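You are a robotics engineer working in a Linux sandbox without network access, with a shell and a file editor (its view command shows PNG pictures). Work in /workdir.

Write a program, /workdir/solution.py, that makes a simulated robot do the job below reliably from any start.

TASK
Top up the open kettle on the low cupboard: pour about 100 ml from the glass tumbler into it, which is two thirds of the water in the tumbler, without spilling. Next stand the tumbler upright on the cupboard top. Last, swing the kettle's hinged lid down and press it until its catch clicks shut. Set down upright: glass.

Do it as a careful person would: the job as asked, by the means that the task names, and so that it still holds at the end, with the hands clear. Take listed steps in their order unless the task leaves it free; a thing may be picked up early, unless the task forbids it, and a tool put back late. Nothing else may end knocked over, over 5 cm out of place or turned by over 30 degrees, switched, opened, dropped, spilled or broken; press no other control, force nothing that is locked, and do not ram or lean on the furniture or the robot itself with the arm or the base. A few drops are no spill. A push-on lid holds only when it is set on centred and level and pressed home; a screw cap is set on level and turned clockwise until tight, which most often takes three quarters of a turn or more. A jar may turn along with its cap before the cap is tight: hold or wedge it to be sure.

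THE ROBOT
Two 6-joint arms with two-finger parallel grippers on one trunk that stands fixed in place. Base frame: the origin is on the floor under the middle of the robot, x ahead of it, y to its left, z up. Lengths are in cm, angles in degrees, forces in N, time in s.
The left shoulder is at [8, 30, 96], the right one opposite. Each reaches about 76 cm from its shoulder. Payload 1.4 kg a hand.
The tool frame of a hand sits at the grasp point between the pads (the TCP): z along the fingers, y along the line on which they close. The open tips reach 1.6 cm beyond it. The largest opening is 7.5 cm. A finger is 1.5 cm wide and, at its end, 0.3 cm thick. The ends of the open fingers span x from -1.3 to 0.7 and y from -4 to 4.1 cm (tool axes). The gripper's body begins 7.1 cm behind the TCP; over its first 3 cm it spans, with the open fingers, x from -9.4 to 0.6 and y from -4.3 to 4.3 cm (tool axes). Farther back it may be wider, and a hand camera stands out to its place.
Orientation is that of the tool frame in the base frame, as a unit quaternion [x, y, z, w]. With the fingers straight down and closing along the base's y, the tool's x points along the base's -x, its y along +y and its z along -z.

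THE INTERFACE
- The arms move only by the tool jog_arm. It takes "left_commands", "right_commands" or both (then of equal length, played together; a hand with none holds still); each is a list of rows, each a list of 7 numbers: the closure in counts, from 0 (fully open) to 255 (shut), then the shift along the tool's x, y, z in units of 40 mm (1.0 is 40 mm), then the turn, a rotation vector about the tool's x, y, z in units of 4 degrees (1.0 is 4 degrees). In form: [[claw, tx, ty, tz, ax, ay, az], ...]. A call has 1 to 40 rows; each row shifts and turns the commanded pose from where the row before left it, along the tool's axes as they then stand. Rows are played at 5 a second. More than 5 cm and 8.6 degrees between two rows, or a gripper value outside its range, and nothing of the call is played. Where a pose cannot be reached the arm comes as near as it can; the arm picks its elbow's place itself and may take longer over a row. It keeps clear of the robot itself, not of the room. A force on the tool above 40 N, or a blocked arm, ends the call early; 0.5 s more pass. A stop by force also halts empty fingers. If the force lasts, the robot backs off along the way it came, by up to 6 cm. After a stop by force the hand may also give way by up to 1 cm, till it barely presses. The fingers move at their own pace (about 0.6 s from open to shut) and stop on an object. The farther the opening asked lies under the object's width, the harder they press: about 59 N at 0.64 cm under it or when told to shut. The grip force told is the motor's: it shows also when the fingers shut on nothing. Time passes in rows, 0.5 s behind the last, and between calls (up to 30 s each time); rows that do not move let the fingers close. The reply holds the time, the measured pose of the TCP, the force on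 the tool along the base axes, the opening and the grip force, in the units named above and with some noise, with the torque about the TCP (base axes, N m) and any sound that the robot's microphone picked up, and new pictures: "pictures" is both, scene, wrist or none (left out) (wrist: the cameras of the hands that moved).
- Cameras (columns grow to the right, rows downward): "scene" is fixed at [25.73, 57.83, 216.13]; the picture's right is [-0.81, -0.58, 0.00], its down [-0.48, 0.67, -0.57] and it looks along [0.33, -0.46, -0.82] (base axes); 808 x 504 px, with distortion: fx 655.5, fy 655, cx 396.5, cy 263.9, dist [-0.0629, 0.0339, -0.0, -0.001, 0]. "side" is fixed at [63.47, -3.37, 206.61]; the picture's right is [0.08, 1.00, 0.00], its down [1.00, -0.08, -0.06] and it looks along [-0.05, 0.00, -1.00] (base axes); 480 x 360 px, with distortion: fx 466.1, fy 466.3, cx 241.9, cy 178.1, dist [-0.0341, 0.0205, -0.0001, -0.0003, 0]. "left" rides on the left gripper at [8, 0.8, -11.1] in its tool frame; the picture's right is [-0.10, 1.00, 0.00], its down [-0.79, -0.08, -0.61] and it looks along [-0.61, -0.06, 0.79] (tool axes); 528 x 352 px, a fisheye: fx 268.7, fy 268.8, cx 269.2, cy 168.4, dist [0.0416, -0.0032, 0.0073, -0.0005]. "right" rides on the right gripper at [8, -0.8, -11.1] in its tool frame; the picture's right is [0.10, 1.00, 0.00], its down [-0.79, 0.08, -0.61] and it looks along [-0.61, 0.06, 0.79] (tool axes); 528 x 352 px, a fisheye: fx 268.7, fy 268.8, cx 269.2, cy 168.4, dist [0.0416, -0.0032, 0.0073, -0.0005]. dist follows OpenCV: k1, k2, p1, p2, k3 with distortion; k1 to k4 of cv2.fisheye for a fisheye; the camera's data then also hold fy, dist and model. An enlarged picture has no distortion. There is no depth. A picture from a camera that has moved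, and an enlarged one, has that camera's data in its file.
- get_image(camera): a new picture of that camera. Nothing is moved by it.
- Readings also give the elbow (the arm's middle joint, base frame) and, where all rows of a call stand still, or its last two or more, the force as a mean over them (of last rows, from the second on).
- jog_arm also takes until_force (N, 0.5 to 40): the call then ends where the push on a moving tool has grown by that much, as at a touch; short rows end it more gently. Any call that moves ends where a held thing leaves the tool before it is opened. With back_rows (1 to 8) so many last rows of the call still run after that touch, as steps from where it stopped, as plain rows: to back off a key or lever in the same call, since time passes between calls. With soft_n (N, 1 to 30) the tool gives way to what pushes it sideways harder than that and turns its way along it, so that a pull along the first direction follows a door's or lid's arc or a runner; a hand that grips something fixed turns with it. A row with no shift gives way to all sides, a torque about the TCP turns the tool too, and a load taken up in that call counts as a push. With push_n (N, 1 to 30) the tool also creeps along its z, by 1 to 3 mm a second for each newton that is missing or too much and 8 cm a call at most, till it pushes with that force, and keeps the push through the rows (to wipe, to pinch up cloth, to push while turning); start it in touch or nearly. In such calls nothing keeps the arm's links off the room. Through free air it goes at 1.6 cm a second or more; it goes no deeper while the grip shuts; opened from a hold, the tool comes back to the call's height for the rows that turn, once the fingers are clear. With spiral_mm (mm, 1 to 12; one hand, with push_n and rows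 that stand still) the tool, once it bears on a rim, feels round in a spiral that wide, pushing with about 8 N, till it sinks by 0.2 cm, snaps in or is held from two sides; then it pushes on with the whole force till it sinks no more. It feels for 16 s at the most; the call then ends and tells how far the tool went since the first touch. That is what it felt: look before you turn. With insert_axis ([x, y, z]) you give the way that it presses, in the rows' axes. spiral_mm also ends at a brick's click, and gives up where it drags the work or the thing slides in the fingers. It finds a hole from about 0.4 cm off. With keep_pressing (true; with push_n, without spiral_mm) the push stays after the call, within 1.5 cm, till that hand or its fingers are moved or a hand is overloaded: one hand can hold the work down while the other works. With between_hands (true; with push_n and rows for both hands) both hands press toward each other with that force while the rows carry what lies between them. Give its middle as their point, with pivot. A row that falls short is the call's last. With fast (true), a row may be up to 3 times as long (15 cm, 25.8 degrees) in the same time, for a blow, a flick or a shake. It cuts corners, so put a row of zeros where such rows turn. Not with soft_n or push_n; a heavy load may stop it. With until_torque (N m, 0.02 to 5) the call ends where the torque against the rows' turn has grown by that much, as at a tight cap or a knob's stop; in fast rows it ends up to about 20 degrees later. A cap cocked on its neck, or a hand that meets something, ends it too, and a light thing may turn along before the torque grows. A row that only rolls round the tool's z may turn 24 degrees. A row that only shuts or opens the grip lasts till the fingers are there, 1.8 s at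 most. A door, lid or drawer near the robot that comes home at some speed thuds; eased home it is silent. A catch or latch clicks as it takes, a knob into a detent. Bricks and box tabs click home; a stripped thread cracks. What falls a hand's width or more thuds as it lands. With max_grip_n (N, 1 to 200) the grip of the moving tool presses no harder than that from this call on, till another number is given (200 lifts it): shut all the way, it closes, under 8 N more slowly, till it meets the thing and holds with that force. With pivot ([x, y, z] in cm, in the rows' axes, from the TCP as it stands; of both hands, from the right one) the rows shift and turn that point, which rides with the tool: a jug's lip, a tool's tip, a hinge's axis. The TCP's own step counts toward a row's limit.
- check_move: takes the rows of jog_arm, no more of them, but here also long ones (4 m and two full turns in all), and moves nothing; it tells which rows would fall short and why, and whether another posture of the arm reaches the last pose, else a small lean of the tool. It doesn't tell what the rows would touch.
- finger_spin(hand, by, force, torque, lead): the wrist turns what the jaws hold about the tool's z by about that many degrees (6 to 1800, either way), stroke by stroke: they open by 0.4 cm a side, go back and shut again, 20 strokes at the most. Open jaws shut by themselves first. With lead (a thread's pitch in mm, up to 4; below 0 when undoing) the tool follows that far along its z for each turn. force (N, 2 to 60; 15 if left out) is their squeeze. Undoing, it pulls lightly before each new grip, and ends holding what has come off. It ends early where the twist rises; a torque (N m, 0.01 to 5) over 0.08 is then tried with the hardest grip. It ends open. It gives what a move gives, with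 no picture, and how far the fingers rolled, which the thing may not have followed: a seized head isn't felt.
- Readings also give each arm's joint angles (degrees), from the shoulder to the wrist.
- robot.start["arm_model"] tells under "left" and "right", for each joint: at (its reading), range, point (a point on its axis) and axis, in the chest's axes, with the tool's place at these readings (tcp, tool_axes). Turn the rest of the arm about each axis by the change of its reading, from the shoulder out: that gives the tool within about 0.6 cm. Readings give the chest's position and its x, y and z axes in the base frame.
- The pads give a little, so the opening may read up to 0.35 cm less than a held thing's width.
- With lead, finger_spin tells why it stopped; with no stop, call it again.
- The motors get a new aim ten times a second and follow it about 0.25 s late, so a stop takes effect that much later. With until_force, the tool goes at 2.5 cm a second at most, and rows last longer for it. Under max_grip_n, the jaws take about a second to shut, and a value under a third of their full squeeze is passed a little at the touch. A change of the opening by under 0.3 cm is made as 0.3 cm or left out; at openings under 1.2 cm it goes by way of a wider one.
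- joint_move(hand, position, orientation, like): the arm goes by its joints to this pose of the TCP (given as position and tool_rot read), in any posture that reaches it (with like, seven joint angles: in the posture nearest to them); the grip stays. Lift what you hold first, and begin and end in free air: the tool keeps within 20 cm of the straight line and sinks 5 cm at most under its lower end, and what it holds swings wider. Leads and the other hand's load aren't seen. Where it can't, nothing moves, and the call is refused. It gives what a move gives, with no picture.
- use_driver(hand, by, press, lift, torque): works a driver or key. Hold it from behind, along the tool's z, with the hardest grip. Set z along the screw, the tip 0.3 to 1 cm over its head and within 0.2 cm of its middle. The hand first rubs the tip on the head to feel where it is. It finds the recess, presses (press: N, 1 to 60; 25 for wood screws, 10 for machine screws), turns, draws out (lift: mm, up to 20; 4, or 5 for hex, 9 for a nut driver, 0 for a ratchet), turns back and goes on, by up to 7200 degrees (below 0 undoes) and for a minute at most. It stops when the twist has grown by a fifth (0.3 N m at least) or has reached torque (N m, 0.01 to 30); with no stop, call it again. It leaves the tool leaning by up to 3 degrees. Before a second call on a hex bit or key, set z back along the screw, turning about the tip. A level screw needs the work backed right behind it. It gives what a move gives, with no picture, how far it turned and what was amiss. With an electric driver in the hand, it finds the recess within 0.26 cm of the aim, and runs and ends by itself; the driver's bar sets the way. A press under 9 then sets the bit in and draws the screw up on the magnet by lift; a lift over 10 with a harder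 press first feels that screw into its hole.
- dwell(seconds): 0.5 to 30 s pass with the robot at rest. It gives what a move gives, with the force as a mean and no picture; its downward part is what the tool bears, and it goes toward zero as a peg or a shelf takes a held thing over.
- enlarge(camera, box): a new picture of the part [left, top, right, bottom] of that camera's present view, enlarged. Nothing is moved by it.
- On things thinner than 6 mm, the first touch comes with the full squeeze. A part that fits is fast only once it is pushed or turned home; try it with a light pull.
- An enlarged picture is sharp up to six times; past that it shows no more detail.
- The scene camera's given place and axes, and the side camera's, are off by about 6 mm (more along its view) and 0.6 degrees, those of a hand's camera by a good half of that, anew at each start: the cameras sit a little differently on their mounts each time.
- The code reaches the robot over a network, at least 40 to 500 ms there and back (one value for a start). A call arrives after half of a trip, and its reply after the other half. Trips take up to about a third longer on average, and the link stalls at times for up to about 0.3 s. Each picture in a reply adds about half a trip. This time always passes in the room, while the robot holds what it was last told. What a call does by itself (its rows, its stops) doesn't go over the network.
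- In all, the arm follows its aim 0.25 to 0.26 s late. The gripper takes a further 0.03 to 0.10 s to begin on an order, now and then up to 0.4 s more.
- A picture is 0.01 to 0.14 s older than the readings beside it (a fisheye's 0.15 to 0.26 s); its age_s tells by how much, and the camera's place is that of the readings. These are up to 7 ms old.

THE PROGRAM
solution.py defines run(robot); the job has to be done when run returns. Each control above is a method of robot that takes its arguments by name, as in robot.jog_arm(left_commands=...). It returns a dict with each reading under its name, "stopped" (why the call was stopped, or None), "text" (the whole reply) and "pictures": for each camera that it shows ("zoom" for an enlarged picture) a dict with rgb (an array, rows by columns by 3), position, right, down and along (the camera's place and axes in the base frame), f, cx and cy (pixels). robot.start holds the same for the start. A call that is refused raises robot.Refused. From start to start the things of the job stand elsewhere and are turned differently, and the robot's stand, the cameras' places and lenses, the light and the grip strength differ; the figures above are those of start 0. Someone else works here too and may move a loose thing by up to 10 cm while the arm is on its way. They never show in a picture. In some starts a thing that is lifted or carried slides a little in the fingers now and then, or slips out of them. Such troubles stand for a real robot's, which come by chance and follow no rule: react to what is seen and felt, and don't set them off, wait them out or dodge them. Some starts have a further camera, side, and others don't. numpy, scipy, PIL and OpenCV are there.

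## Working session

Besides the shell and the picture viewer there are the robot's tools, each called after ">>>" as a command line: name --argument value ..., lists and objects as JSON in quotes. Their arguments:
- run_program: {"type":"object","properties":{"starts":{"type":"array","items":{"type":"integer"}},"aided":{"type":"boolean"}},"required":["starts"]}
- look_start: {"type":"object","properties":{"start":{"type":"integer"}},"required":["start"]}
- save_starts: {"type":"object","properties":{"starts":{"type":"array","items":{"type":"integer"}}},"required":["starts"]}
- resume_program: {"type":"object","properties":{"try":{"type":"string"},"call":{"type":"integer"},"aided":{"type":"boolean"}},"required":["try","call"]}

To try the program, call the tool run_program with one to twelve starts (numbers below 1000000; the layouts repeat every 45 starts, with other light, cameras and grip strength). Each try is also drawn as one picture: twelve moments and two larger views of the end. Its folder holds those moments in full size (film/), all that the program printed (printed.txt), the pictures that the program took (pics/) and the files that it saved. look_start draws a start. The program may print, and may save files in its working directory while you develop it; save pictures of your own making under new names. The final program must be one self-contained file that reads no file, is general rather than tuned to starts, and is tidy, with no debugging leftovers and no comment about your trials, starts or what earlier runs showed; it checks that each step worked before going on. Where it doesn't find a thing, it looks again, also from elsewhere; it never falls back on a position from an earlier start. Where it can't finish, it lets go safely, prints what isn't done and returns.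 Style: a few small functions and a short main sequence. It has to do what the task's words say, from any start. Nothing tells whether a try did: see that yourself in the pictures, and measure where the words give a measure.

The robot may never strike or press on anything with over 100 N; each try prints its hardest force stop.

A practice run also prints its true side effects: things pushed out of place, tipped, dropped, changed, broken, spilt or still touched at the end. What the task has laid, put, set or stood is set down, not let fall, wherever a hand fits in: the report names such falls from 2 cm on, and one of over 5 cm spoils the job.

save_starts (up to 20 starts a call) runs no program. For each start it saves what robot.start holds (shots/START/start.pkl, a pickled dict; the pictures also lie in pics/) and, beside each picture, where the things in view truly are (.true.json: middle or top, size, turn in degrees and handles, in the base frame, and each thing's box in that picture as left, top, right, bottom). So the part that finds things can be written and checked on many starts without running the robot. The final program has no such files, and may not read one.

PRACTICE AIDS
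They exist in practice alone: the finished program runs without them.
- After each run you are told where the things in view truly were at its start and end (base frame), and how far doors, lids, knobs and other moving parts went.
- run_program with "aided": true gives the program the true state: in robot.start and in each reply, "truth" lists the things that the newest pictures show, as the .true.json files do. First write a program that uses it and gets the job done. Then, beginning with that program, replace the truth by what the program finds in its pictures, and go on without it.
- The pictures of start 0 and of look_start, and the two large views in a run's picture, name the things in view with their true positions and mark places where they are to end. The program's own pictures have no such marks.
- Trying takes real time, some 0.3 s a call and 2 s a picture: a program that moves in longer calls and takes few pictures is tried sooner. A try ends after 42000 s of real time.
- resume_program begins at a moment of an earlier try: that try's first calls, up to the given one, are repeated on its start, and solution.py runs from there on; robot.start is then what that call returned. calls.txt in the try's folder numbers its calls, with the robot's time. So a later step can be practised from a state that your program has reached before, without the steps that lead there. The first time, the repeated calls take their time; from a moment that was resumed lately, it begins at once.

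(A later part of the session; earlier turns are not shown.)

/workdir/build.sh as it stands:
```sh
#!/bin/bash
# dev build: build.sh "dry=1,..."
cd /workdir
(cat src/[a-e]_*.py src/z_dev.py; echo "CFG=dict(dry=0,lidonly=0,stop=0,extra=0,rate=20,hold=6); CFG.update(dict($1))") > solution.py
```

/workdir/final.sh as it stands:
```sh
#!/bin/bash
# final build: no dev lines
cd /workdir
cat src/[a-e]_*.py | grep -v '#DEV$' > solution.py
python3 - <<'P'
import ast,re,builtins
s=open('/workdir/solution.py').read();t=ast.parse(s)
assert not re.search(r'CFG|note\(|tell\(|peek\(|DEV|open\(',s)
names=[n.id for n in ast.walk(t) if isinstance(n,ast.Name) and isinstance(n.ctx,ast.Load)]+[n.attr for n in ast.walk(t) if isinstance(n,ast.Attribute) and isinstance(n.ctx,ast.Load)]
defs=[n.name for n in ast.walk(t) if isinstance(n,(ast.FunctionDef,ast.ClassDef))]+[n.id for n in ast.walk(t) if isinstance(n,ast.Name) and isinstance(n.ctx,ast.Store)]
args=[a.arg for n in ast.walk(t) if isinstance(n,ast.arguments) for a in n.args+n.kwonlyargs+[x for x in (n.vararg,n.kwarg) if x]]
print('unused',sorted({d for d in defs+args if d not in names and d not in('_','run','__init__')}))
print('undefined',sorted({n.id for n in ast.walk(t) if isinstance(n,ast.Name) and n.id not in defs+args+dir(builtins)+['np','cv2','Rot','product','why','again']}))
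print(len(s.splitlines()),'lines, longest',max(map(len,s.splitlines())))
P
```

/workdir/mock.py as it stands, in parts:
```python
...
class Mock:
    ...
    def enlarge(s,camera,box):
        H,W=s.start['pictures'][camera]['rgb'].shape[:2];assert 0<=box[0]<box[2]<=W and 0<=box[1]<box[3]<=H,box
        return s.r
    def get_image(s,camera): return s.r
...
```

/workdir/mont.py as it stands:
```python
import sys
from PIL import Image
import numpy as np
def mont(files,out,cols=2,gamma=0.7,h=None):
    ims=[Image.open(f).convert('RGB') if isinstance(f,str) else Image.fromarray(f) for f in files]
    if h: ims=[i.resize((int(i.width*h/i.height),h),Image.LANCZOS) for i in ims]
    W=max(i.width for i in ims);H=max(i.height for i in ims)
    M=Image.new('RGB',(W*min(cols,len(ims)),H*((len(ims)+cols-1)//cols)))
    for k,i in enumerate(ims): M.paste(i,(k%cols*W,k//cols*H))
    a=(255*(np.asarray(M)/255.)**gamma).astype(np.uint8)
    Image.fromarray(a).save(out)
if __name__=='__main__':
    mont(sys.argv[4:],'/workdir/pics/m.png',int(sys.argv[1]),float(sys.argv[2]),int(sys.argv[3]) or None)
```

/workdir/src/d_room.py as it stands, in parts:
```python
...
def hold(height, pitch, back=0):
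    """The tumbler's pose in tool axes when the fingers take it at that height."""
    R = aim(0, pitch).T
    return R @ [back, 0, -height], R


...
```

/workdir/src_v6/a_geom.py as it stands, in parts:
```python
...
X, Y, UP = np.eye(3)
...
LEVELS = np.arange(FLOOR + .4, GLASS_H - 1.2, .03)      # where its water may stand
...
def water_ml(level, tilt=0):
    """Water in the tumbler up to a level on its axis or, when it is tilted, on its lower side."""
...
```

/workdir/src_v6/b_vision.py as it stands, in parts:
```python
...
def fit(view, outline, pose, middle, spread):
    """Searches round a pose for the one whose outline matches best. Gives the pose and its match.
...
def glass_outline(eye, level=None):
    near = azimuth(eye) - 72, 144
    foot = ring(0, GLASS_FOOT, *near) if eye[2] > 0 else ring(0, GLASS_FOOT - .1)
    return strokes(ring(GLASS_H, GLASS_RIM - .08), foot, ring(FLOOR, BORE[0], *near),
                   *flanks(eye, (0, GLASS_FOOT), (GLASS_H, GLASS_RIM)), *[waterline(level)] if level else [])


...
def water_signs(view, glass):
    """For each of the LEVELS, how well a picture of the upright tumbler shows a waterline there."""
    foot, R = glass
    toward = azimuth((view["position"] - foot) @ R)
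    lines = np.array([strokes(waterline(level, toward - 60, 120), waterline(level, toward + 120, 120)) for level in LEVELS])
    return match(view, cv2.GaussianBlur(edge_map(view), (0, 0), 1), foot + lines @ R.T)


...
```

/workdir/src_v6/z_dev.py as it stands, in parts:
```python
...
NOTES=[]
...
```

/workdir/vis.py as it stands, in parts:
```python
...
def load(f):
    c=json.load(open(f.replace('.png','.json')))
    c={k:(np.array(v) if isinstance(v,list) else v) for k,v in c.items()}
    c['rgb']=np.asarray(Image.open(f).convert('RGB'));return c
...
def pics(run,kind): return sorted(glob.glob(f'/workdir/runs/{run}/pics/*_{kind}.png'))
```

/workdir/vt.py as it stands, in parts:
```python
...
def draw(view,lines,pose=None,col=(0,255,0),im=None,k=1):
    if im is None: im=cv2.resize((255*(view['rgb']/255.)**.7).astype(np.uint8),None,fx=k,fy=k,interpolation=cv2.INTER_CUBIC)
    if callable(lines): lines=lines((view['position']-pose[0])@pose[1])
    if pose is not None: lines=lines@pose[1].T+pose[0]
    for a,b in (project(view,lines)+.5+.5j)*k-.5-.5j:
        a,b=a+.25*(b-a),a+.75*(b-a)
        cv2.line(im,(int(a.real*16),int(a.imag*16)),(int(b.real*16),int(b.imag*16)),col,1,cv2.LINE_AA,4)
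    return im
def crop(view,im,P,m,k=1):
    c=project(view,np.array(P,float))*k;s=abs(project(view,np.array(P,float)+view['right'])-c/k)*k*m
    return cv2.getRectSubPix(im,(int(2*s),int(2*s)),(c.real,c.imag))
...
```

```bash
cd /workdir; grep -h "search tumbler" runs/035_*/notes.txt | cut -c1-70; ./build.sh "stop=0,dry=0,lidonly=0,peek=0,truth=0" && cat >> solution.py <<'E'
_run = run
def run(robot):
    robot.start["pictures"] = {c: robot.get_image(camera=c)["pictures"][c] for c in ("scene", "side")}
    _run(robot)
E
python3 -c "import ast;ast.parse(open('solution.py').read())"
```

```text
16 search tumbler left 0.75 [59.54 12.49 77.28]
63 search tumbler left 0.74 [59.53 12.55 77.27]
11 search tumbler scene 0.65 [56.78 22.77 80.00]
35 search tumbler scene 0.66 [54.86 10.89 80.00]
79 search tumbler scene 0.62 [55.56 9.51 80.00]
16 search tumbler left 0.70 [67.25 13.46 79.57]
44 search tumbler left 0.63 [58.38 9.67 79.52]
95 search tumbler left 0.60 [59.56 9.67 79.49]
16 search tumbler left 0.75 [53.67 16.94 80.15]
59 search tumbler left 0.69 [53.31 16.13 80.30]
```

>>> resume_program --try "033_start231" --call 86

```text
start 231: the program ran to its end; ended at 189 s after 32 calls; force stops 0; side effects: brush glass broken; spilled 150 ml or g; brush glass was dropped, not set down; something was spilt; picture: runs/036_start231/film.png
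truly, at the start (base frame, cm): brush glass middle [56.5, 22.6, 85.0], turned -13.0 degrees; kettle middle [58.4, -10.4, 89.8], turned 177.0 degrees; low cupboard top top [69.8, -5.0, 80.0], turned -90.0 degrees; kettle lid middle [56.2, -10.4, 105.6], turned to 81.9 degrees (shut 0.0, open 82.0); kettle base middle [73.0, -30.2, 81.1], turned -90.0 degrees; kettle switch middle [56.5, -0.7, 82.2], turned to -0.0 degrees (shut 0.0, open 14.0)
truly, at the end (base frame, cm): brush glass middle [1516.8, 919.8, -6004.7], turned -170.0 degrees; kettle middle [58.4, -10.4, 89.8], turned 177.0 degrees; low cupboard top top [69.8, -5.0, 80.0], turned -90.0 degrees; kettle lid middle [56.2, -10.4, 105.6], turned to 81.9 degrees (shut 0.0, open 82.0); kettle base middle [73.0, -30.2, 81.1], turned -90.0 degrees; kettle switch middle [56.5, -0.7, 82.2], turned to -0.0 degrees (shut 0.0, open 14.0)
truly, parts that move: kettle lid turns from 0 (shut) to 82 (open) degrees: 81.9 at the start, 81.9 to 81.9 on the way, 81.9 at the end; kettle switch turns from 0 (shut) to 14 (open) degrees: -0 at the start, -0 to -0 on the way, -0 at the end; soap pump slides from 0 (shut) to 13 (open) mm: -0 at the start, -0 to -0 on the way, -0 at the end; left low cupboard door turns from 0 (shut) to 108 (open) degrees: 0 at the start, 0 to 0 on the way, 0 at the end; tap spout turns from 0 (shut) to 60 (open) degrees: 0 at the start, 0 to 0 on the way, 0 at the end
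Not done: pouring, standing the tumbler down and shutting the lid, as the tumbler was not found.
```

```bash
cd /workdir; cat > solution.py <<'E'
def run(robot):
    r = robot.start
    print({k: r[k] for k in ("right_grip_width", "right_gripper_force", "right_position", "right_tool_rot", "right_contact_force")})
    robot.enlarge(camera="right", box=[110, 20, 430, 340])
    robot.get_image(camera="scene")
E
python3 - <<'E'
import pickle,glob
for run in ['035_start231','035_start29','035_start2','035_start25']:
    L=pickle.load(open(f'/workdir/runs/{run}/log.pkl','rb'))
    for i,(n,kw,r) in enumerate(L):
        c=kw.get('right_commands')
        if c and c[0][0]==255 and len(c)==5 and 6<r['right_grip_width']<7.2:
            print(run,i,r['right_grip_width'],r['right_gripper_force'],r['right_position'],r['right_tool_rot'],r['right_contact_force']);break
E
```

```text
035_start231 53 6.5 54.9 [54.62, 10.27, 82.79] [-0.11, 0.72, 0.088, 0.68] [0.9, 0.0, 1.6]
035_start29 32 6.46 55.3 [54.36, 16.36, 83.03] [-0.042, 0.715, 0.017, 0.698] [0.1, 0.8, 2.9]
035_start2 36 6.51 57.7 [61.57, 12.78, 84.13] [-0.021, 0.703, 0.0, 0.711] [-3.3, -2.9, 2.1]
035_start25 65 6.4 59.7 [58.44, 10.47, 85.14] [-0.08, 0.687, 0.153, 0.706] [0.9, 0.2, 1.7]
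```

>>> resume_program --try "033_start231" --call 80

```text
start 231: the program ran to its end; ended at 141 s after 2 calls; force stops 0; side effects: brush glass is still touched; picture: runs/037_start231/film.png
truly, at the start (base frame, cm): brush glass middle [56.5, 22.6, 85.0], turned -13.0 degrees; kettle middle [58.4, -10.4, 89.8], turned 177.0 degrees; low cupboard top top [69.8, -5.0, 80.0], turned -90.0 degrees; kettle lid middle [56.2, -10.4, 105.6], turned to 81.9 degrees (shut 0.0, open 82.0); kettle base middle [73.0, -30.2, 81.1], turned -90.0 degrees; kettle switch middle [56.5, -0.7, 82.2], turned to -0.0 degrees (shut 0.0, open 14.0)
truly, at the end (base frame, cm): brush glass middle [54.0, 10.4, 85.0], turned -12.0 degrees; kettle middle [58.4, -10.4, 89.8], turned 177.0 degrees; low cupboard top top [69.8, -5.0, 80.0], turned -90.0 degrees; kettle lid middle [56.2, -10.4, 105.6], turned to 81.9 degrees (shut 0.0, open 82.0); kettle switch middle [56.5, -0.7, 82.2], turned to -0.0 degrees (shut 0.0, open 14.0); egg middle [79.0, 5.4, 82.8], turned -165.0 degrees; egg bowl middle [78.5, 3.0, 83.4], turned 0.0 degrees; egg middle [78.8, 1.2, 82.8], turned -126.0 degrees; soap pump middle [83.8, 24.0, 102.5], slid to -0.0 (shut 0.0, open 1.3); left low cupboard door middle [48.7, 14.9, 44.1], turned to 0.0 degrees (shut 0.0, open 108.0); kettle base cord middle [85.4, -21.1, 83.1]
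truly, parts that move: kettle lid turns from 0 (shut) to 82 (open) degrees: 81.9 at the start, 81.9 to 81.9 on the way, 81.9 at the end; kettle switch turns from 0 (shut) to 14 (open) degrees: -0 at the start, -0 to -0 on the way, -0 at the end; soap pump slides from 0 (shut) to 13 (open) mm: -0 at the start, -0 to -0 on the way, -0 at the end; left low cupboard door turns from 0 (shut) to 108 (open) degrees: 0 at the start, 0 to 0 on the way, 0 at the end
{'right_grip_width': 6.42, 'right_gripper_force': 54.9, 'right_position': [54.64, 10.31, 82.95], 'right_tool_rot': [-0.106, 0.721, 0.09, 0.678], 'right_contact_force': [0.2, 0.3, 1.8]}
```

```bash
cd /workdir && ./final.sh && cp solution.py final_v7.py && md5sum solution.py && diff final_v6.py solution.py; python3 - <<'E'
import random,glob
used={int(d.split('start')[1]) for d in glob.glob('/workdir/runs/*_start*')}
random.seed()
L=random.sample(range(45),10)
S=[l+45*random.randrange(10,2000) for l in L]
assert not used&set(S)
print(S,L)
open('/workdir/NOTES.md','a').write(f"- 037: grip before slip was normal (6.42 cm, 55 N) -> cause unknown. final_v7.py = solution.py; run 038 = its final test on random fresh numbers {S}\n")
E
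```

```text
unused []
undefined []
863 lines, longest 144
f8bd7b20a2dea04ff0f73582344e245e  solution.py
409a410
>     LEAST_MATCH = {"kettle": .42, "tumbler": .5}
443a445
>         least = self.LEAST_MATCH[name]
444a447,448
>             if (name, camera) == ("tumbler", "side"):       # from straight above, any round thing looks like it
>                 continue
446c450
<             if found[1] < .42 and (view := self.picture(camera, *self.WORK)):
---
>             if found[1] < least and (view := self.picture(camera, *self.WORK)):
450c454
<             if found[1] > .42 and found[0][0][0] < self.FARTHEST:
---
>             if found[1] > least and found[0][0][0] < self.FARTHEST:
510,512c514,518
<         """Takes an error out of all that the scene camera has shown."""
<         self.error, self.front, self.glass = self.error + error, self.front - error, self.glass - error
<         self.kettle = self.kettle[0] - error, self.kettle[1]
---
>         """Takes an error out of the tumbler's place and, if it is the scene camera's, out of all else that this has shown."""
>         self.glass = self.glass - error
>         if self.finder["tumbler"] == "scene":
>             self.error, self.front = self.error + error, self.front - error
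>             self.kettle = self.kettle[0] - error, self.kettle[1]
[39805, 70560, 60857, 66653, 3711, 72401, 48137, 79723, 66746, 15882] [25, 0, 17, 8, 21, 41, 32, 28, 11, 42]
```

>>> run_program --starts '[39805,70560,60857,66653,3711,72401,48137,79723,66746,15882]'

```text
start 39805: the program ran to its end; ended at 204 s after 95 calls; force stops 0; side effects: none; picture: runs/038_start39805/film.png
truly, at the start (base frame, cm): brush glass middle [68.2, 13.8, 85.0], turned -81.0 degrees; kettle middle [67.0, -6.9, 89.8], turned 90.0 degrees; low cupboard top top [74.8, -5.0, 80.0], turned -90.0 degrees; kettle lid middle [66.9, -4.7, 105.6], turned to 81.9 degrees (shut 0.0, open 82.0); kettle base middle [78.0, -30.2, 81.1], turned -90.0 degrees
truly, at the end (base frame, cm): brush glass middle [59.9, 10.4, 85.0], turned -85.0 degrees; kettle middle [67.0, -6.9, 89.8], turned 90.0 degrees; low cupboard top top [74.8, -5.0, 80.0], turned -90.0 degrees; kettle lid middle [66.9, -9.7, 99.9], turned to -0.0 degrees (shut 0.0, open 82.0)
truly, parts that move: kettle lid turns from 0 (shut) to 82 (open) degrees: 81.9 at the start, -0 to 81.9 on the way, -0 at the end; kettle switch turns from 0 (shut) to 14 (open) degrees: -0 at the start, -0 to -0 on the way, 0 at the end; soap pump slides from 0 (shut) to 13 (open) mm: -0 at the start, -0 to -0 on the way, -0 at the end; left low cupboard door turns from 0 (shut) to 108 (open) degrees: 0 at the start, 0 to 0 on the way, 0 at the end
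Poured about 111 ml of 156 ml; the tumbler stands.
The lid has clicked shut.

start 70560: the program ran to its end; ended at 237 s after 98 calls; force stops 0; side effects: none; picture: runs/038_start70560/film.png
truly, at the start (base frame, cm): brush glass middle [65.9, 5.9, 85.0], turned 34.0 degrees; kettle middle [67.0, -11.9, 89.8], turned 90.0 degrees; low cupboard top top [74.8, -10.0, 80.0], turned -90.0 degrees; kettle lid middle [66.9, -9.7, 105.6], turned to 81.9 degrees (shut 0.0, open 82.0); kettle base middle [78.0, -35.2, 81.1], turned -90.0 degrees; kettle switch middle [76.7, -9.5, 82.2], turned to -0.0 degrees (shut 0.0, open 14.0)
truly, at the end (base frame, cm): brush glass middle [59.9, 10.3, 85.0], turned 43.0 degrees; kettle middle [67.0, -11.9, 89.8], turned 90.0 degrees; low cupboard top top [74.8, -10.0, 80.0], turned -90.0 degrees; kettle lid middle [66.9, -14.7, 99.9], turned to -0.0 degrees (shut 0.0, open 82.0)
truly, parts that move: kettle lid turns from 0 (shut) to 82 (open) degrees: 81.9 at the start, -0 to 81.9 on the way, -0 at the end; kettle switch turns from 0 (shut) to 14 (open) degrees: -0 at the start, -0 to -0 on the way, 0 at the end; soap pump slides from 0 (shut) to 13 (open) mm: -0 at the start, -0 to -0 on the way, -0 at the end; left low cupboard door turns from 0 (shut) to 108 (open) degrees: 0 at the start, 0 to 0 on the way, 0 at the end
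Poured about 137 ml of 155 ml; the tumbler stands.
The lid has clicked shut.

start 60857: the program ran to its end; ended at 237 s after 97 calls; force stops 0; side effects: none; picture: runs/038_start60857/film.png
truly, at the start (base frame, cm): brush glass middle [69.9, 13.5, 85.0], turned -23.0 degrees; kettle middle [67.0, -11.9, 89.8], turned 90.0 degrees; low cupboard top top [74.8, -10.0, 80.0], turned -90.0 degrees; kettle lid middle [66.9, -9.7, 105.6], turned to 81.9 degrees (shut 0.0, open 82.0); kettle base middle [78.0, -35.2, 81.1], turned -90.0 degrees; kettle switch middle [76.7, -9.5, 82.2], turned to -0.0 degrees (shut 0.0, open 14.0)
truly, at the end (base frame, cm): brush glass middle [60.0, 6.4, 85.0], turned -31.0 degrees; kettle middle [67.0, -11.9, 89.8], turned 90.0 degrees; low cupboard top top [74.8, -10.0, 80.0], turned -90.0 degrees; kettle lid middle [66.9, -14.7, 99.9], turned to -0.0 degrees (shut 0.0, open 82.0)
truly, parts that move: kettle lid turns from 0 (shut) to 82 (open) degrees: 81.9 at the start, -0 to 81.9 on the way, -0 at the end; kettle switch turns from 0 (shut) to 14 (open) degrees: -0 at the start, -0 to -0 on the way, 0 at the end; soap pump slides from 0 (shut) to 13 (open) mm: -0 at the start, -0 to -0 on the way, -0 at the end; left low cupboard door turns from 0 (shut) to 108 (open) degrees: 0 at the start, 0 to 0 on the way, 0 at the end
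Poured about 111 ml of 156 ml; the tumbler stands.
The lid has clicked shut.

start 66653: the program ran to its end; ended at 232 s after 96 calls; force stops 0; side effects: none; picture: runs/038_start66653/film.png
truly, at the start (base frame, cm): brush glass middle [67.5, 21.3, 85.0], turned 10.0 degrees; kettle middle [70.4, -5.1, 89.8], turned 88.0 degrees; low cupboard top top [79.8, -5.0, 80.0], turned -90.0 degrees; kettle lid middle [70.4, -2.9, 105.6], turned to 81.9 degrees (shut 0.0, open 82.0); kettle base middle [83.0, -30.2, 81.1], turned -90.0 degrees
truly, at the end (base frame, cm): brush glass middle [64.4, 9.9, 85.0], turned 1.0 degrees; kettle middle [70.4, -5.1, 89.8], turned 88.0 degrees; low cupboard top top [79.8, -5.0, 80.0], turned -90.0 degrees; kettle lid middle [70.3, -7.9, 99.9], turned to -0.0 degrees (shut 0.0, open 82.0)
truly, parts that move: kettle lid turns from 0 (shut) to 82 (open) degrees: 81.9 at the start, -0 to 81.9 on the way, -0 at the end; kettle switch turns from 0 (shut) to 14 (open) degrees: -0 at the start, -0 to -0 on the way, 0 at the end; soap pump slides from 0 (shut) to 13 (open) mm: -0 at the start, -0 to -0 on the way, -0 at the end; left low cupboard door turns from 0 (shut) to 108 (open) degrees: 0 at the start, 0 to 0 on the way, 0 at the end
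Poured about 96 ml of 157 ml; the tumbler stands.
The lid has clicked shut.

start 3711: the program ran to its end; ended at 205 s after 96 calls; force stops 0; side effects: none; picture: runs/038_start3711/film.png
truly, at the start (base frame, cm): brush glass middle [65.5, 16.3, 85.0], turned -98.0 degrees; kettle middle [62.0, -11.9, 89.8], turned 90.0 degrees; low cupboard top top [69.8, -10.0, 80.0], turned -90.0 degrees; kettle lid middle [61.9, -9.7, 105.6], turned to 81.9 degrees (shut 0.0, open 82.0); kettle base middle [73.0, -35.2, 81.1], turned -90.0 degrees; kettle switch middle [71.7, -9.5, 82.2], turned to -0.0 degrees (shut 0.0, open 14.0)
truly, at the end (base frame, cm): brush glass middle [55.3, 6.8, 85.0], turned -110.0 degrees; kettle middle [62.0, -11.9, 89.8], turned 90.0 degrees; low cupboard top top [69.8, -10.0, 80.0], turned -90.0 degrees; kettle lid middle [61.9, -14.7, 99.9], turned to -0.0 degrees (shut 0.0, open 82.0); kettle base middle [73.0, -35.2, 81.1], turned -90.0 degrees
truly, parts that move: kettle lid turns from 0 (shut) to 82 (open) degrees: 81.9 at the start, -0 to 81.9 on the way, -0 at the end; kettle switch turns from 0 (shut) to 14 (open) degrees: -0 at the start, -0 to -0 on the way, 0 at the end; soap pump slides from 0 (shut) to 13 (open) mm: -0 at the start, -0 to -0 on the way, -0 at the end; left low cupboard door turns from 0 (shut) to 108 (open) degrees: 0 at the start, 0 to 0 on the way, 0 at the end
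Poured about 110 ml of 156 ml; the tumbler stands.
The lid has clicked shut.

start 72401: the program ran to its end; ended at 226 s after 97 calls; force stops 0; side effects: none; picture: runs/038_start72401/film.png
truly, at the start (base frame, cm): brush glass middle [75.2, 17.6, 85.0], turned 161.0 degrees; kettle middle [67.0, -6.9, 89.8], turned 90.0 degrees; low cupboard top top [74.8, -5.0, 80.0], turned -90.0 degrees; kettle lid middle [66.9, -4.7, 105.6], turned to 81.9 degrees (shut 0.0, open 82.0); kettle base middle [78.0, -30.2, 81.1], turned -90.0 degrees
truly, at the end (base frame, cm): brush glass middle [59.5, 11.3, 85.0], turned 153.0 degrees; kettle middle [67.0, -6.9, 89.8], turned 90.0 degrees; low cupboard top top [74.8, -5.0, 80.0], turned -90.0 degrees; kettle lid middle [66.9, -9.7, 99.9], turned to -0.0 degrees (shut 0.0, open 82.0)
truly, parts that move: kettle lid turns from 0 (shut) to 82 (open) degrees: 81.9 at the start, -0 to 81.9 on the way, -0 at the end; soap pump slides from 0 (shut) to 13 (open) mm: -0 at the start, -0 to -0 on the way, -0 at the end; kettle switch turns from 0 (shut) to 14 (open) degrees: -0 at the start, -0 to -0 on the way, 0 at the end; left low cupboard door turns from 0 (shut) to 108 (open) degrees: 0 at the start, 0 to 0 on the way, 0 at the end
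Poured about 106 ml of 156 ml; the tumbler stands.
The lid has clicked shut.

start 48137: the program ran to its end; ended at 251 s after 96 calls; force stops 0; side effects: none; picture: runs/038_start48137/film.png
truly, at the start (base frame, cm): brush glass middle [67.0, 20.2, 85.0], turned 9.0 degrees; kettle middle [67.0, -1.9, 89.8], turned 90.0 degrees; low cupboard top top [74.8, 0.0, 80.0], turned -90.0 degrees; kettle lid middle [66.9, 0.3, 105.6], turned to 81.9 degrees (shut 0.0, open 82.0); kettle base middle [78.0, -25.2, 81.1], turned -90.0 degrees
truly, at the end (base frame, cm): brush glass middle [59.6, 15.4, 85.0], turned 0.0 degrees; kettle middle [67.0, -1.9, 89.8], turned 90.0 degrees; low cupboard top top [74.8, 0.0, 80.0], turned -90.0 degrees; kettle lid middle [66.9, -4.7, 99.9], turned to -0.0 degrees (shut 0.0, open 82.0)
truly, parts that move: kettle lid turns from 0 (shut) to 82 (open) degrees: 81.9 at the start, -0 to 81.9 on the way, -0 at the end; kettle switch turns from 0 (shut) to 14 (open) degrees: -0 at the start, -0 to -0 on the way, 0 at the end; soap pump slides from 0 (shut) to 13 (open) mm: -0 at the start, -0 to -0 on the way, -0 at the end; left low cupboard door turns from 0 (shut) to 108 (open) degrees: 0 at the start, 0 to 0 on the way, 0 at the end
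Poured about 100 ml of 155 ml; the tumbler stands.
The lid has clicked shut.

start 79723: the program ran to its end; ended at 216 s after 91 calls; force stops 0; side effects: none; picture: runs/038_start79723/film.png
truly, at the start (base frame, cm): brush glass middle [67.2, 14.6, 85.0], turned -66.0 degrees; kettle middle [63.7, -3.2, 89.8], turned 83.0 degrees; low cupboard top top [74.8, 0.0, 80.0], turned -90.0 degrees; kettle lid middle [63.9, -1.0, 105.6], turned to 81.9 degrees (shut 0.0, open 82.0); kettle base middle [78.0, -25.2, 81.1], turned -90.0 degrees; kettle switch middle [73.6, -2.0, 82.2], turned to -0.0 degrees (shut 0.0, open 14.0)
truly, at the end (base frame, cm): brush glass middle [59.7, 16.1, 85.0], turned -37.0 degrees; kettle middle [63.7, -3.2, 89.8], turned 83.0 degrees; low cupboard top top [74.8, 0.0, 80.0], turned -90.0 degrees; kettle lid middle [63.3, -6.0, 99.9], turned to -0.0 degrees (shut 0.0, open 82.0)
truly, parts that move: kettle lid turns from 0 (shut) to 82 (open) degrees: 81.9 at the start, -0 to 81.9 on the way, -0 at the end; kettle switch turns from 0 (shut) to 14 (open) degrees: -0 at the start, -0 to -0 on the way, 0 at the end; soap pump slides from 0 (shut) to 13 (open) mm: -0 at the start, -0 to -0 on the way, -0 at the end; left low cupboard door turns from 0 (shut) to 108 (open) degrees: 0 at the start, 0 to 0 on the way, 0 at the end
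Poured about 98 ml of 156 ml; the tumbler stands.
The lid has clicked shut.

start 66746: the program ran to its end; ended at 209 s after 99 calls; force stops 0; side effects: none; picture: runs/038_start66746/film.png
truly, at the start (base frame, cm): brush glass middle [67.2, 7.6, 85.0], turned -43.0 degrees; kettle middle [67.0, -11.9, 89.8], turned 90.0 degrees; low cupboard top top [74.8, -10.0, 80.0], turned -90.0 degrees; kettle lid middle [66.9, -9.7, 105.6], turned to 81.9 degrees (shut 0.0, open 82.0); kettle base middle [78.0, -35.2, 81.1], turned -90.0 degrees; kettle switch middle [76.7, -9.5, 82.2], turned to -0.0 degrees (shut 0.0, open 14.0)
truly, at the end (base frame, cm): brush glass middle [59.9, 6.4, 85.0], turned -46.0 degrees; kettle middle [67.0, -11.9, 89.8], turned 90.0 degrees; low cupboard top top [74.8, -10.0, 80.0], turned -90.0 degrees; kettle lid middle [66.9, -14.7, 99.9], turned to -0.0 degrees (shut 0.0, open 82.0)
truly, parts that move: kettle lid turns from 0 (shut) to 82 (open) degrees: 81.9 at the start, -0 to 81.9 on the way, -0 at the end; kettle switch turns from 0 (shut) to 14 (open) degrees: -0 at the start, -0 to -0 on the way, 0 at the end; soap pump slides from 0 (shut) to 13 (open) mm: -0 at the start, -0 to -0 on the way, -0 at the end; left low cupboard door turns from 0 (shut) to 108 (open) degrees: 0 at the start, 0 to 0 on the way, 0 at the end
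Poured about 104 ml of 156 ml; the tumbler stands.
The lid has clicked shut.

start 15882: the program ran to its end; ended at 137 s after 90 calls; force stops 0; side effects: brush glass tipped; spilled 150 ml or g; brush glass was dropped, not set down; something was spilt; picture: runs/038_start15882/film.png
truly, at the start (base frame, cm): brush glass middle [56.7, 23.1, 85.0], turned 17.0 degrees; kettle middle [62.0, -1.9, 89.8], turned 90.0 degrees; low cupboard top top [69.8, 0.0, 80.0], turned -90.0 degrees; kettle lid middle [61.9, 0.3, 105.6], turned to 81.9 degrees (shut 0.0, open 82.0); kettle base middle [73.0, -25.2, 81.1], turned -90.0 degrees; kettle switch middle [71.7, 0.5, 82.2], turned to -0.0 degrees (shut 0.0, open 14.0); egg middle [79.0, 10.4, 82.8], turned -165.0 degrees; egg bowl middle [78.5, 8.0, 83.4], turned 0.0 degrees
truly, at the end (base frame, cm): brush glass middle [-64.4, -64.4, 3.3], turned 94.0 degrees; kettle middle [62.0, -1.9, 89.8], turned 90.0 degrees; low cupboard top top [69.8, 0.0, 80.0], turned -90.0 degrees; kettle lid middle [61.9, 0.3, 105.6], turned to 81.9 degrees (shut 0.0, open 82.0); kettle base middle [73.0, -25.2, 81.1], turned -90.0 degrees
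truly, parts that move: kettle lid turns from 0 (shut) to 82 (open) degrees: 81.9 at the start, 81.9 to 81.9 on the way, 81.9 at the end; kettle switch turns from 0 (shut) to 14 (open) degrees: -0 at the start, -0 to -0 on the way, -0 at the end; soap pump slides from 0 (shut) to 13 (open) mm: -0 at the start, -0 to -0 on the way, -0 at the end; left low cupboard door turns from 0 (shut) to 108 (open) degrees: 0 at the start, 0 to 0 on the way, 0 at the end
Drawing back, as the right arm fell short (stopped in row 22 (right hand): the held thing left the tool)
Not done: pouring, standing the tumbler down and shutting the lid, as the tumbler was not found.
```

```bash
cd /workdir; python3 t11.py 038_start39805 038_start70560 038_start60857 038_start66653 038_start3711 038_start72401 038_start48137 038_start79723 038_start66746; cut -c1-60 runs/038_start15882/calls.txt | sed -n 22,48p
```

```text
05 fit 0.51 near-line 2.61 -> 72%
60 fit 0.44 near-line 3.24 -> 61%
57 fit 0.44 near-line 2.79 -> 69%
53 fit 0.46 near-line 3.06 -> 64%
11 fit 0.43 near-line 2.67 -> 71%
01 fit 0.54 near-line 2.67 -> 71%
37 fit 0.50 near-line 3.06 -> 64%
23 fit 0.55 near-line 3.27 -> 60%
46 fit 0.52 near-line 2.70 -> 71%
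22 34.0 s jog_arm
23 35.0 s jog_arm
24 35.1 s enlarge
25 36.5 s jog_arm
26 38.9 s jog_arm
27 39.9 s jog_arm
28 41.7 s jog_arm
29 49.3 s jog_arm
30 49.4 s enlarge
31 53.2 s jog_arm
32 56.6 s jog_arm
33 58.4 s jog_arm
34 61.0 s jog_arm
35 64.4 s jog_arm
36 64.5 s enlarge
37 64.9 s enlarge
38 73.4 s jog_arm
39 74.4 s jog_arm
40 75.4 s jog_arm
41 75.4 s enlarge
42 76.0 s enlarge
43 79.6 s jog_arm
44 80.6 s jog_arm
45 80.7 s enlarge
46 81.1 s enlarge
47 83.0 s jog_arm
48 84.0 s jog_arm
```

View /workdir/pics/m.png

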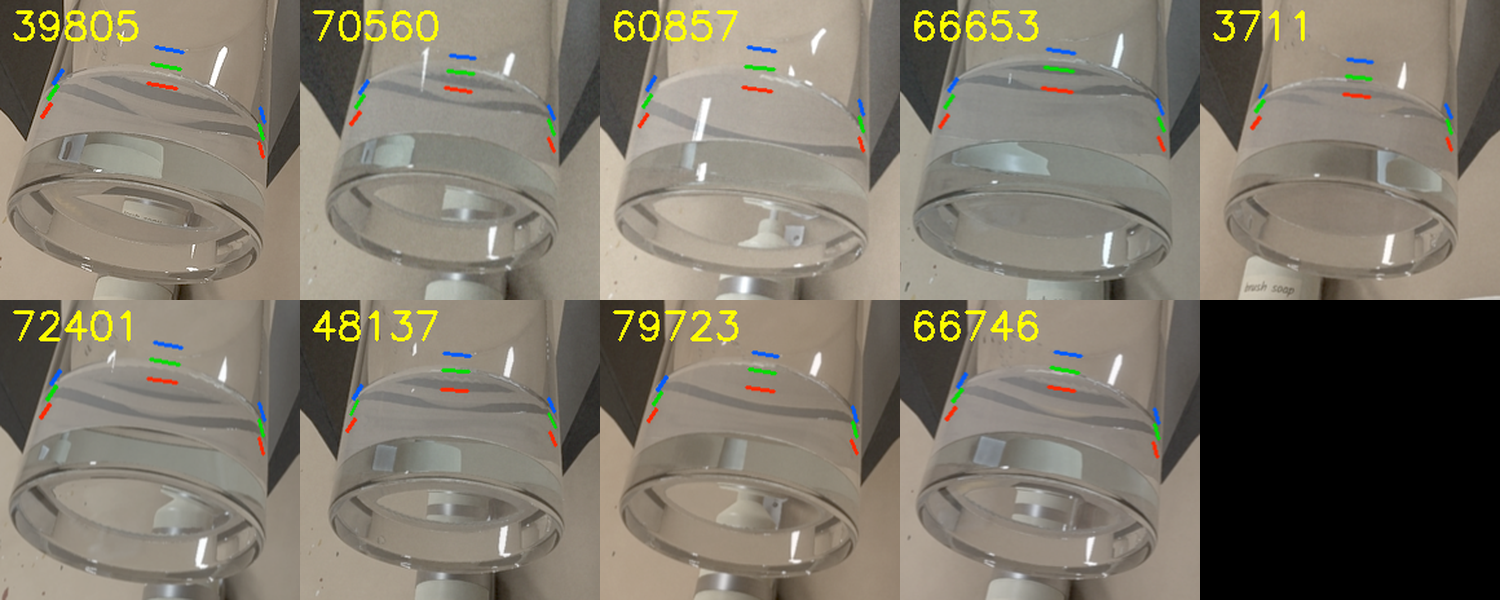

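View /workdir/runs/038_start15882/film.png

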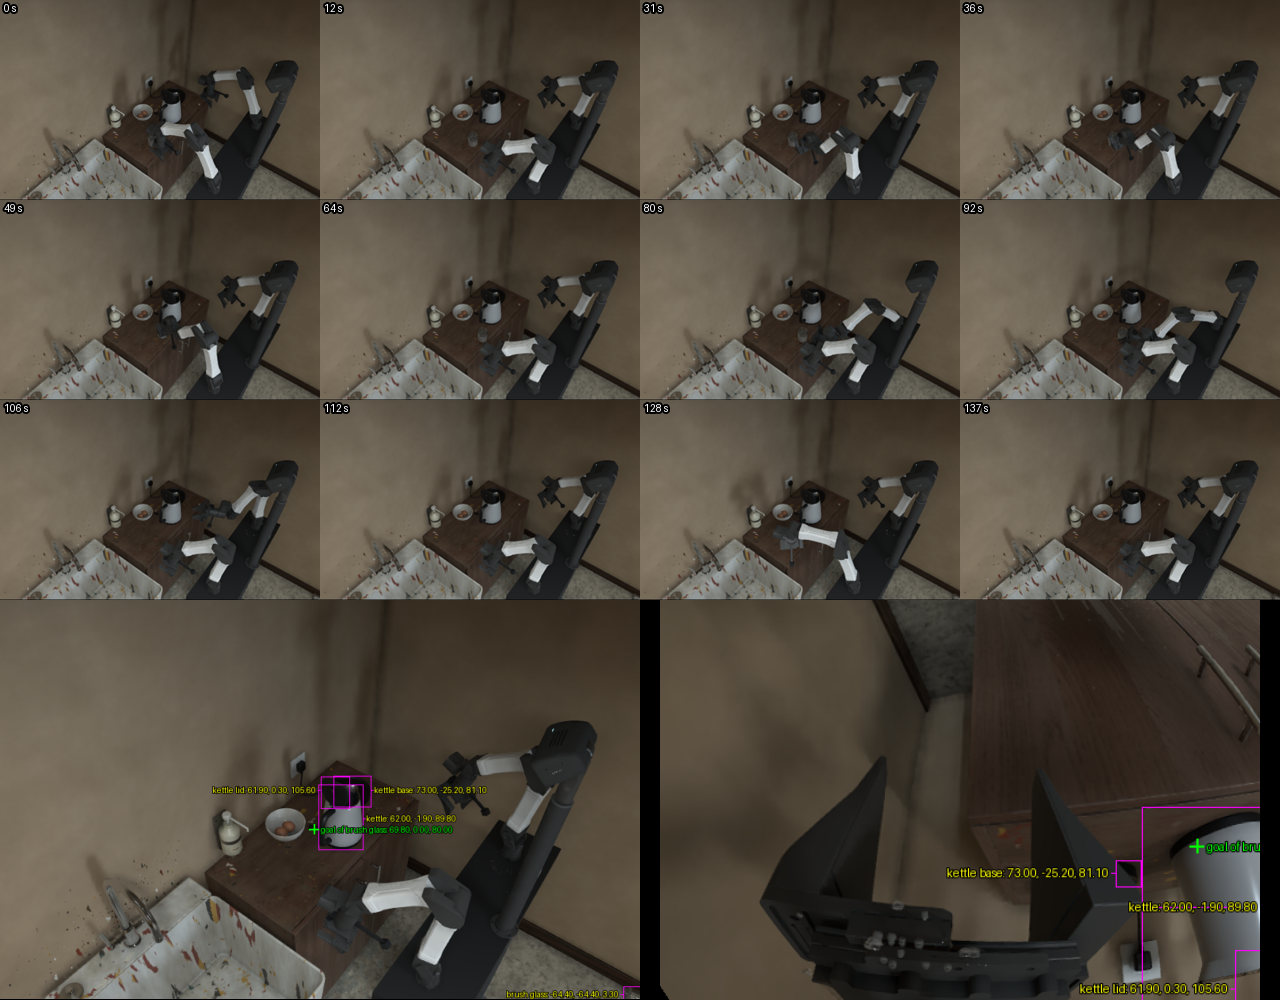

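```bash
cd /workdir
cat > t14.py <<'E'
from t5 import *
import sys
def tool(v):
    Cb=np.array([v['right'],v['down'],v['along']]).T
    full=np.array([[.10,1,0],[-.79,.08,-.61],[-.61,.06,.79]]).T
    ray=lambda u:u/np.linalg.norm(u)
    a=ray(full@[(270-269.2)/268.7,(180-168.4)/268.8,1]);r=ray(full[:,0]-a*(a@full[:,0]));Ct=np.array([r,np.cross(a,r),a]).T
    R=Cb@Ct.T;return np.array(v['position'])-R@[8,-.8,-11.1],R
def centre_on(v,z):
    h,w=v['rgb'].shape[:2]
    d=v['along']+v['right']*(w/2-v['cx'])/v['f']+v['down']*(h/2-v['cy'])/v['f']
    return v['position']+d*(z-v['position'][2])/d[2]
def after(run):
    F=pics(run,'zoom');V=[load(f) for f in F]
    hand=[i for i,v in enumerate(V) if v['position'][2]<140]
    out=[]
    for i in hand[-2:]:
        v=V[i];p,R=tool(v);h=hold(3.5,0,.2)
        g,s=fit(v,glass_outline,(p+R@h[0],R@h[1]),3,[1.8,1.8,2,5,10,0]);out.append((v,g,s))
    v=V[hand[-1]+2];c=centre_on(v,85);g,s=fit(v,glass_outline,(c-5*UP,np.eye(3)),5,[3,3,0,0,0,8]);out.append((v,g,s))
    return out
if __name__=='__main__':
    o=after(sys.argv[1]);ims=[]
    for v,g,s in o:
        w=np.convolve(water_signs(v,g),np.hanning(21)/10,'same')
        print('%.2f'%s,'up %.3f'%g[1][2,2],'best %.2f'%LEVELS[np.argmax(w)],' '.join('%.1f:%.2f'%(LEVELS[k],w[k]) for k in range(2,90,7)))
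        im=draw(v,lambda e:glass_outline(e,3.1),g);ims.append(cv2.resize(crop(v,im,g[0]+4.5*g[1][:,2],6.5),(600,600)))
    mont(ims,'pics/m.png',3,1)
E
python3 t14.py 038_start70560; cut -c1-60 runs/038_start15882/calls.txt | sed -n 49,66p
```

```text
0.40 up 0.999 best 3.24 1.5:0.11 1.7:0.09 1.9:0.06 2.1:0.07 2.3:0.07 2.6:0.07 2.8:0.10 3.0:0.15 3.2:0.19 3.4:0.16 3.6:0.04 3.8:-0.01 4.0:0.00
0.44 up 0.998 best 3.06 1.5:0.09 1.7:0.13 1.9:0.09 2.1:0.06 2.3:0.05 2.6:0.09 2.8:0.14 3.0:0.18 3.2:0.18 3.4:0.12 3.6:0.05 3.8:0.02 4.0:-0.01
0.78 up 1.000 best 2.13 1.5:0.42 1.7:0.60 1.9:0.63 2.1:0.64 2.3:0.63 2.6:0.58 2.8:0.51 3.0:0.45 3.2:0.41 3.4:0.38 3.6:0.35 3.8:0.33 4.0:0.32
49 85.0 s jog_arm
50 85.0 s enlarge
51 86.4 s jog_arm
52 88.8 s jog_arm
53 91.6 s jog_arm
54 92.6 s jog_arm
55 94.4 s jog_arm
56 100.3 s jog_arm
57 101.4 s dwell
58 103.4 s jog_arm
59 106.0 s jog_arm
60 111.0 s jog_arm
61 111.8 s joint_move
62 111.9 s enlarge
63 112.3 s enlarge
64 112.7 s enlarge
65 115.3 s enlarge
66 115.8 s enlarge
```

View /workdir/pics/m.png

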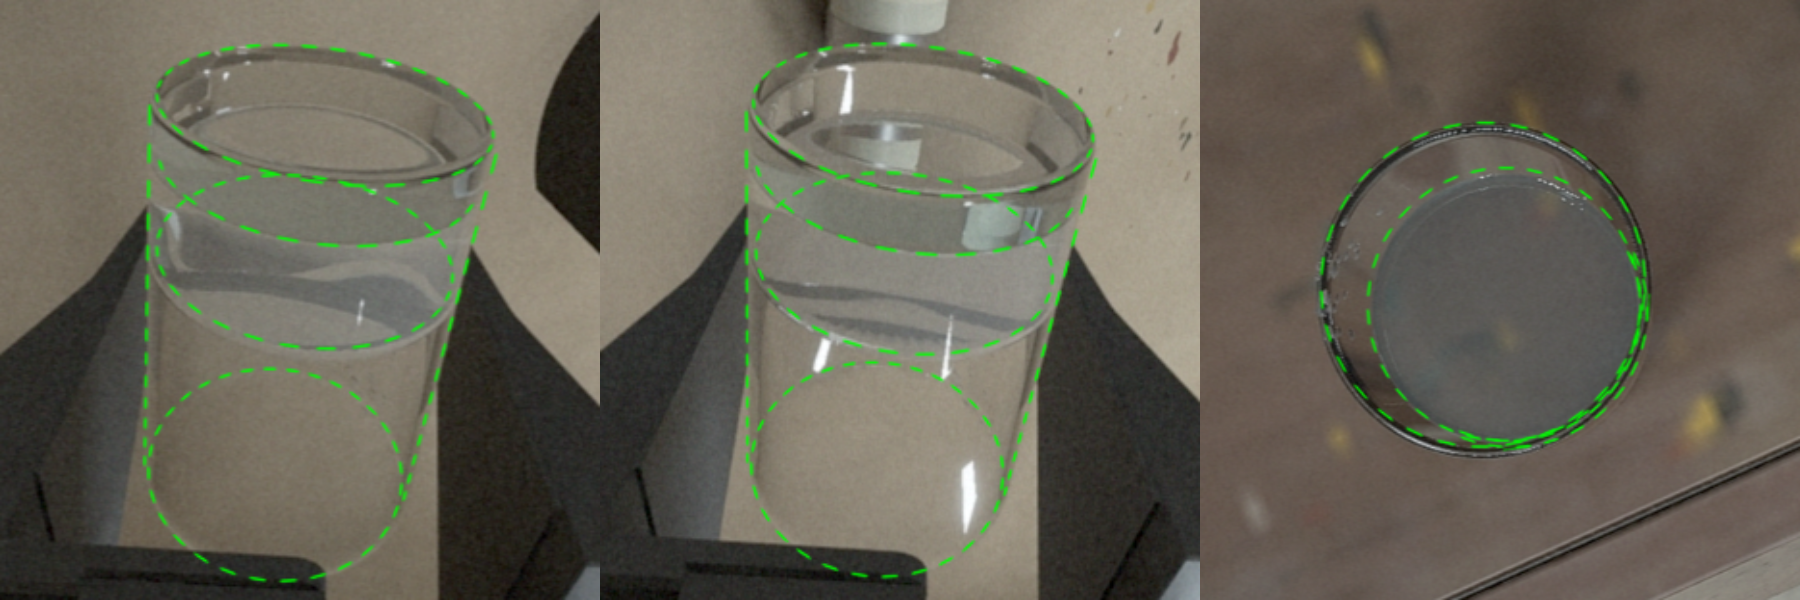

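```bash
cd /workdir && cat > t15.py <<'E'
from t14 import *
def one(run):
    try: o=after(run)
    except Exception as e: return run+' '+repr(e)
    S=[water_signs(v,g) for v,g,s in o]
    side=[np.hypot(*((v['position']-g[0])@g[1])[:2])/np.linalg.norm(v['position']-g[0]) for v,g,s in o]
    def est(W):
        t=np.convolve(sum(w*s for w,s in zip(W,S)),np.hanning(21)/10,'same');k=np.argmax(t)
        rival=t[abs(LEVELS-LEVELS[k])>.7].max()
        return '%4.0f (%.2f)'%(156-water_ml(LEVELS[k]),rival/t[k])
    said=open(f'runs/{run}/printed.txt').read().split('about ')[1].split()[0]
    return '%-16s said %4s side %s | plain %s w1 %s w2 %s hand %s'%(run,said,np.round(side,2),est([1,1,1]),est(side),est(np.square(side)),est([1,1,0]))
if __name__=='__main__':
    runs=[d.split('/')[-1] for r in('031','033','038') for d in sorted(glob.glob(f'runs/{r}_*')) if 'Poured' in open(d+'/printed.txt').read()]
    print('\n'.join(Pool(2).map(one,runs)))
E
python3 t15.py
```

```text
031_start35      said   95 side [0.93 0.93 0.54] | plain   96 (0.57) w1   97 (0.58) w2   97 (0.57) hand   99 (0.62)
031_start36      said  109 side [0.93 0.93 0.42] | plain  107 (0.47) w1  108 (0.56) w2  109 (0.62) hand  110 (0.67)
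031_start37      said  111 side [0.94 0.94 0.13] | plain  111 (0.67) w1  108 (0.48) w2  108 (0.47) hand  108 (0.46)
031_start38      said  105 side [0.92 0.92 0.62] | plain  107 (0.29) w1  106 (0.35) w2  106 (0.39) hand  104 (0.51)
031_start39      said  100 side [0.93 0.94 0.6 ] | plain  100 (0.48) w1  101 (0.50) w2  102 (0.52) hand  103 (0.68)
031_start40      said  112 side [0.93 0.93 0.39] | plain  113 (0.51) w1  113 (0.60) w2  113 (0.65) hand  113 (0.72)
031_start41      said  114 side [0.91 0.92 0.58] | plain  114 (0.85) w1  114 (0.89) w2  114 (0.92) hand  -28 (0.95)
031_start42      said  116 side [0.95 0.94 0.59] | plain  116 (0.37) w1  117 (0.34) w2  117 (0.37) hand  117 (0.45)
031_start43      said  109 side [0.95 0.95 0.39] | plain  111 (0.29) w1  112 (0.41) w2  113 (0.49) hand  113 (0.55)
031_start44      said   96 side [0.93 0.9  0.48] | plain   92 (0.41) w1   93 (0.51) w2   95 (0.58) hand   97 (0.70)
033_start111     said   97 side [0.94 0.95 0.61] | plain   97 (0.77) w1   97 (0.86) w2   97 (0.94) hand  116 (0.87)
033_start124     said   95 side [0.92 0.92 0.69] | plain   95 (0.64) w1   95 (0.67) w2   95 (0.71) hand   94 (0.85)
033_start137     said  100 side [0.91 0.92 0.52] | plain  101 (0.45) w1  101 (0.55) w2  101 (0.68) hand  100 (0.94)
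033_start156     said  108 side [0.92 0.92 0.56] | plain  105 (0.51) w1  105 (0.64) w2  106 (0.75) hand  112 (1.00)
033_start174     said   99 side [0.92 0.92 0.57] | plain   98 (0.60) w1   98 (0.60) w2   98 (0.61) hand   99 (0.62)
033_start200     said   93 side [0.91 0.91 0.54] | plain   92 (0.65) w1   92 (0.71) w2   92 (0.76) hand   92 (0.83)
033_start213     said  100 side [0.9  0.84 0.47] | plain  101 (0.88) w1  -13 (0.90) w2  -13 (0.90) hand  -12 (0.89)
033_start257     said  104 side [0.91 0.92 0.47] | plain  103 (0.33) w1  103 (0.44) w2  103 (0.52) hand  103 (0.65)
033_start304     said  110 side [0.92 0.92 0.08] | plain  111 (0.72) w1  109 (0.83) w2  109 (0.86) hand  109 (0.86)
038_start3711    said  110 side [0.91 0.93 0.13] | plain  108 (0.69) w1  108 (0.61) w2  107 (0.59) hand  107 (0.59)
038_start39805   said  111 side [0.93 0.93 0.07] | plain  112 (0.77) w1  108 (0.57) w2  108 (0.57) hand  108 (0.57)
038_start48137   said  100 side [0.92 0.92 0.53] | plain  102 (0.44) w1  102 (0.49) w2  102 (0.54) hand  103 (0.61)
038_start60857   said  111 side [0.91 0.95 0.69] | plain  113 (0.47) w1  112 (0.55) w2  112 (0.63) hand  -33 (0.96)
038_start66653   said   96 side [0.95 0.95 0.57] | plain   95 (0.45) w1   95 (0.55) w2   96 (0.63) hand   96 (0.82)
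038_start66746   said  104 side [0.92 0.92 0.64] | plain  104 (0.58) w1  104 (0.62) w2  104 (0.65) hand  103 (0.81)
038_start70560   said  137 side [0.93 0.91 0.08] | plain  138 (0.97) w1   97 (0.70) w2   97 (0.64) hand   97 (0.63)
038_start72401   said  106 side [0.91 0.91 0.63] | plain  106 (0.66) w1  105 (0.75) w2  105 (0.82) hand    2 (0.96)
038_start79723   said   98 side [0.92 0.92 0.4 ] | plain   97 (0.50) w1   97 (0.54) w2   97 (0.56) hand   97 (0.59)
```

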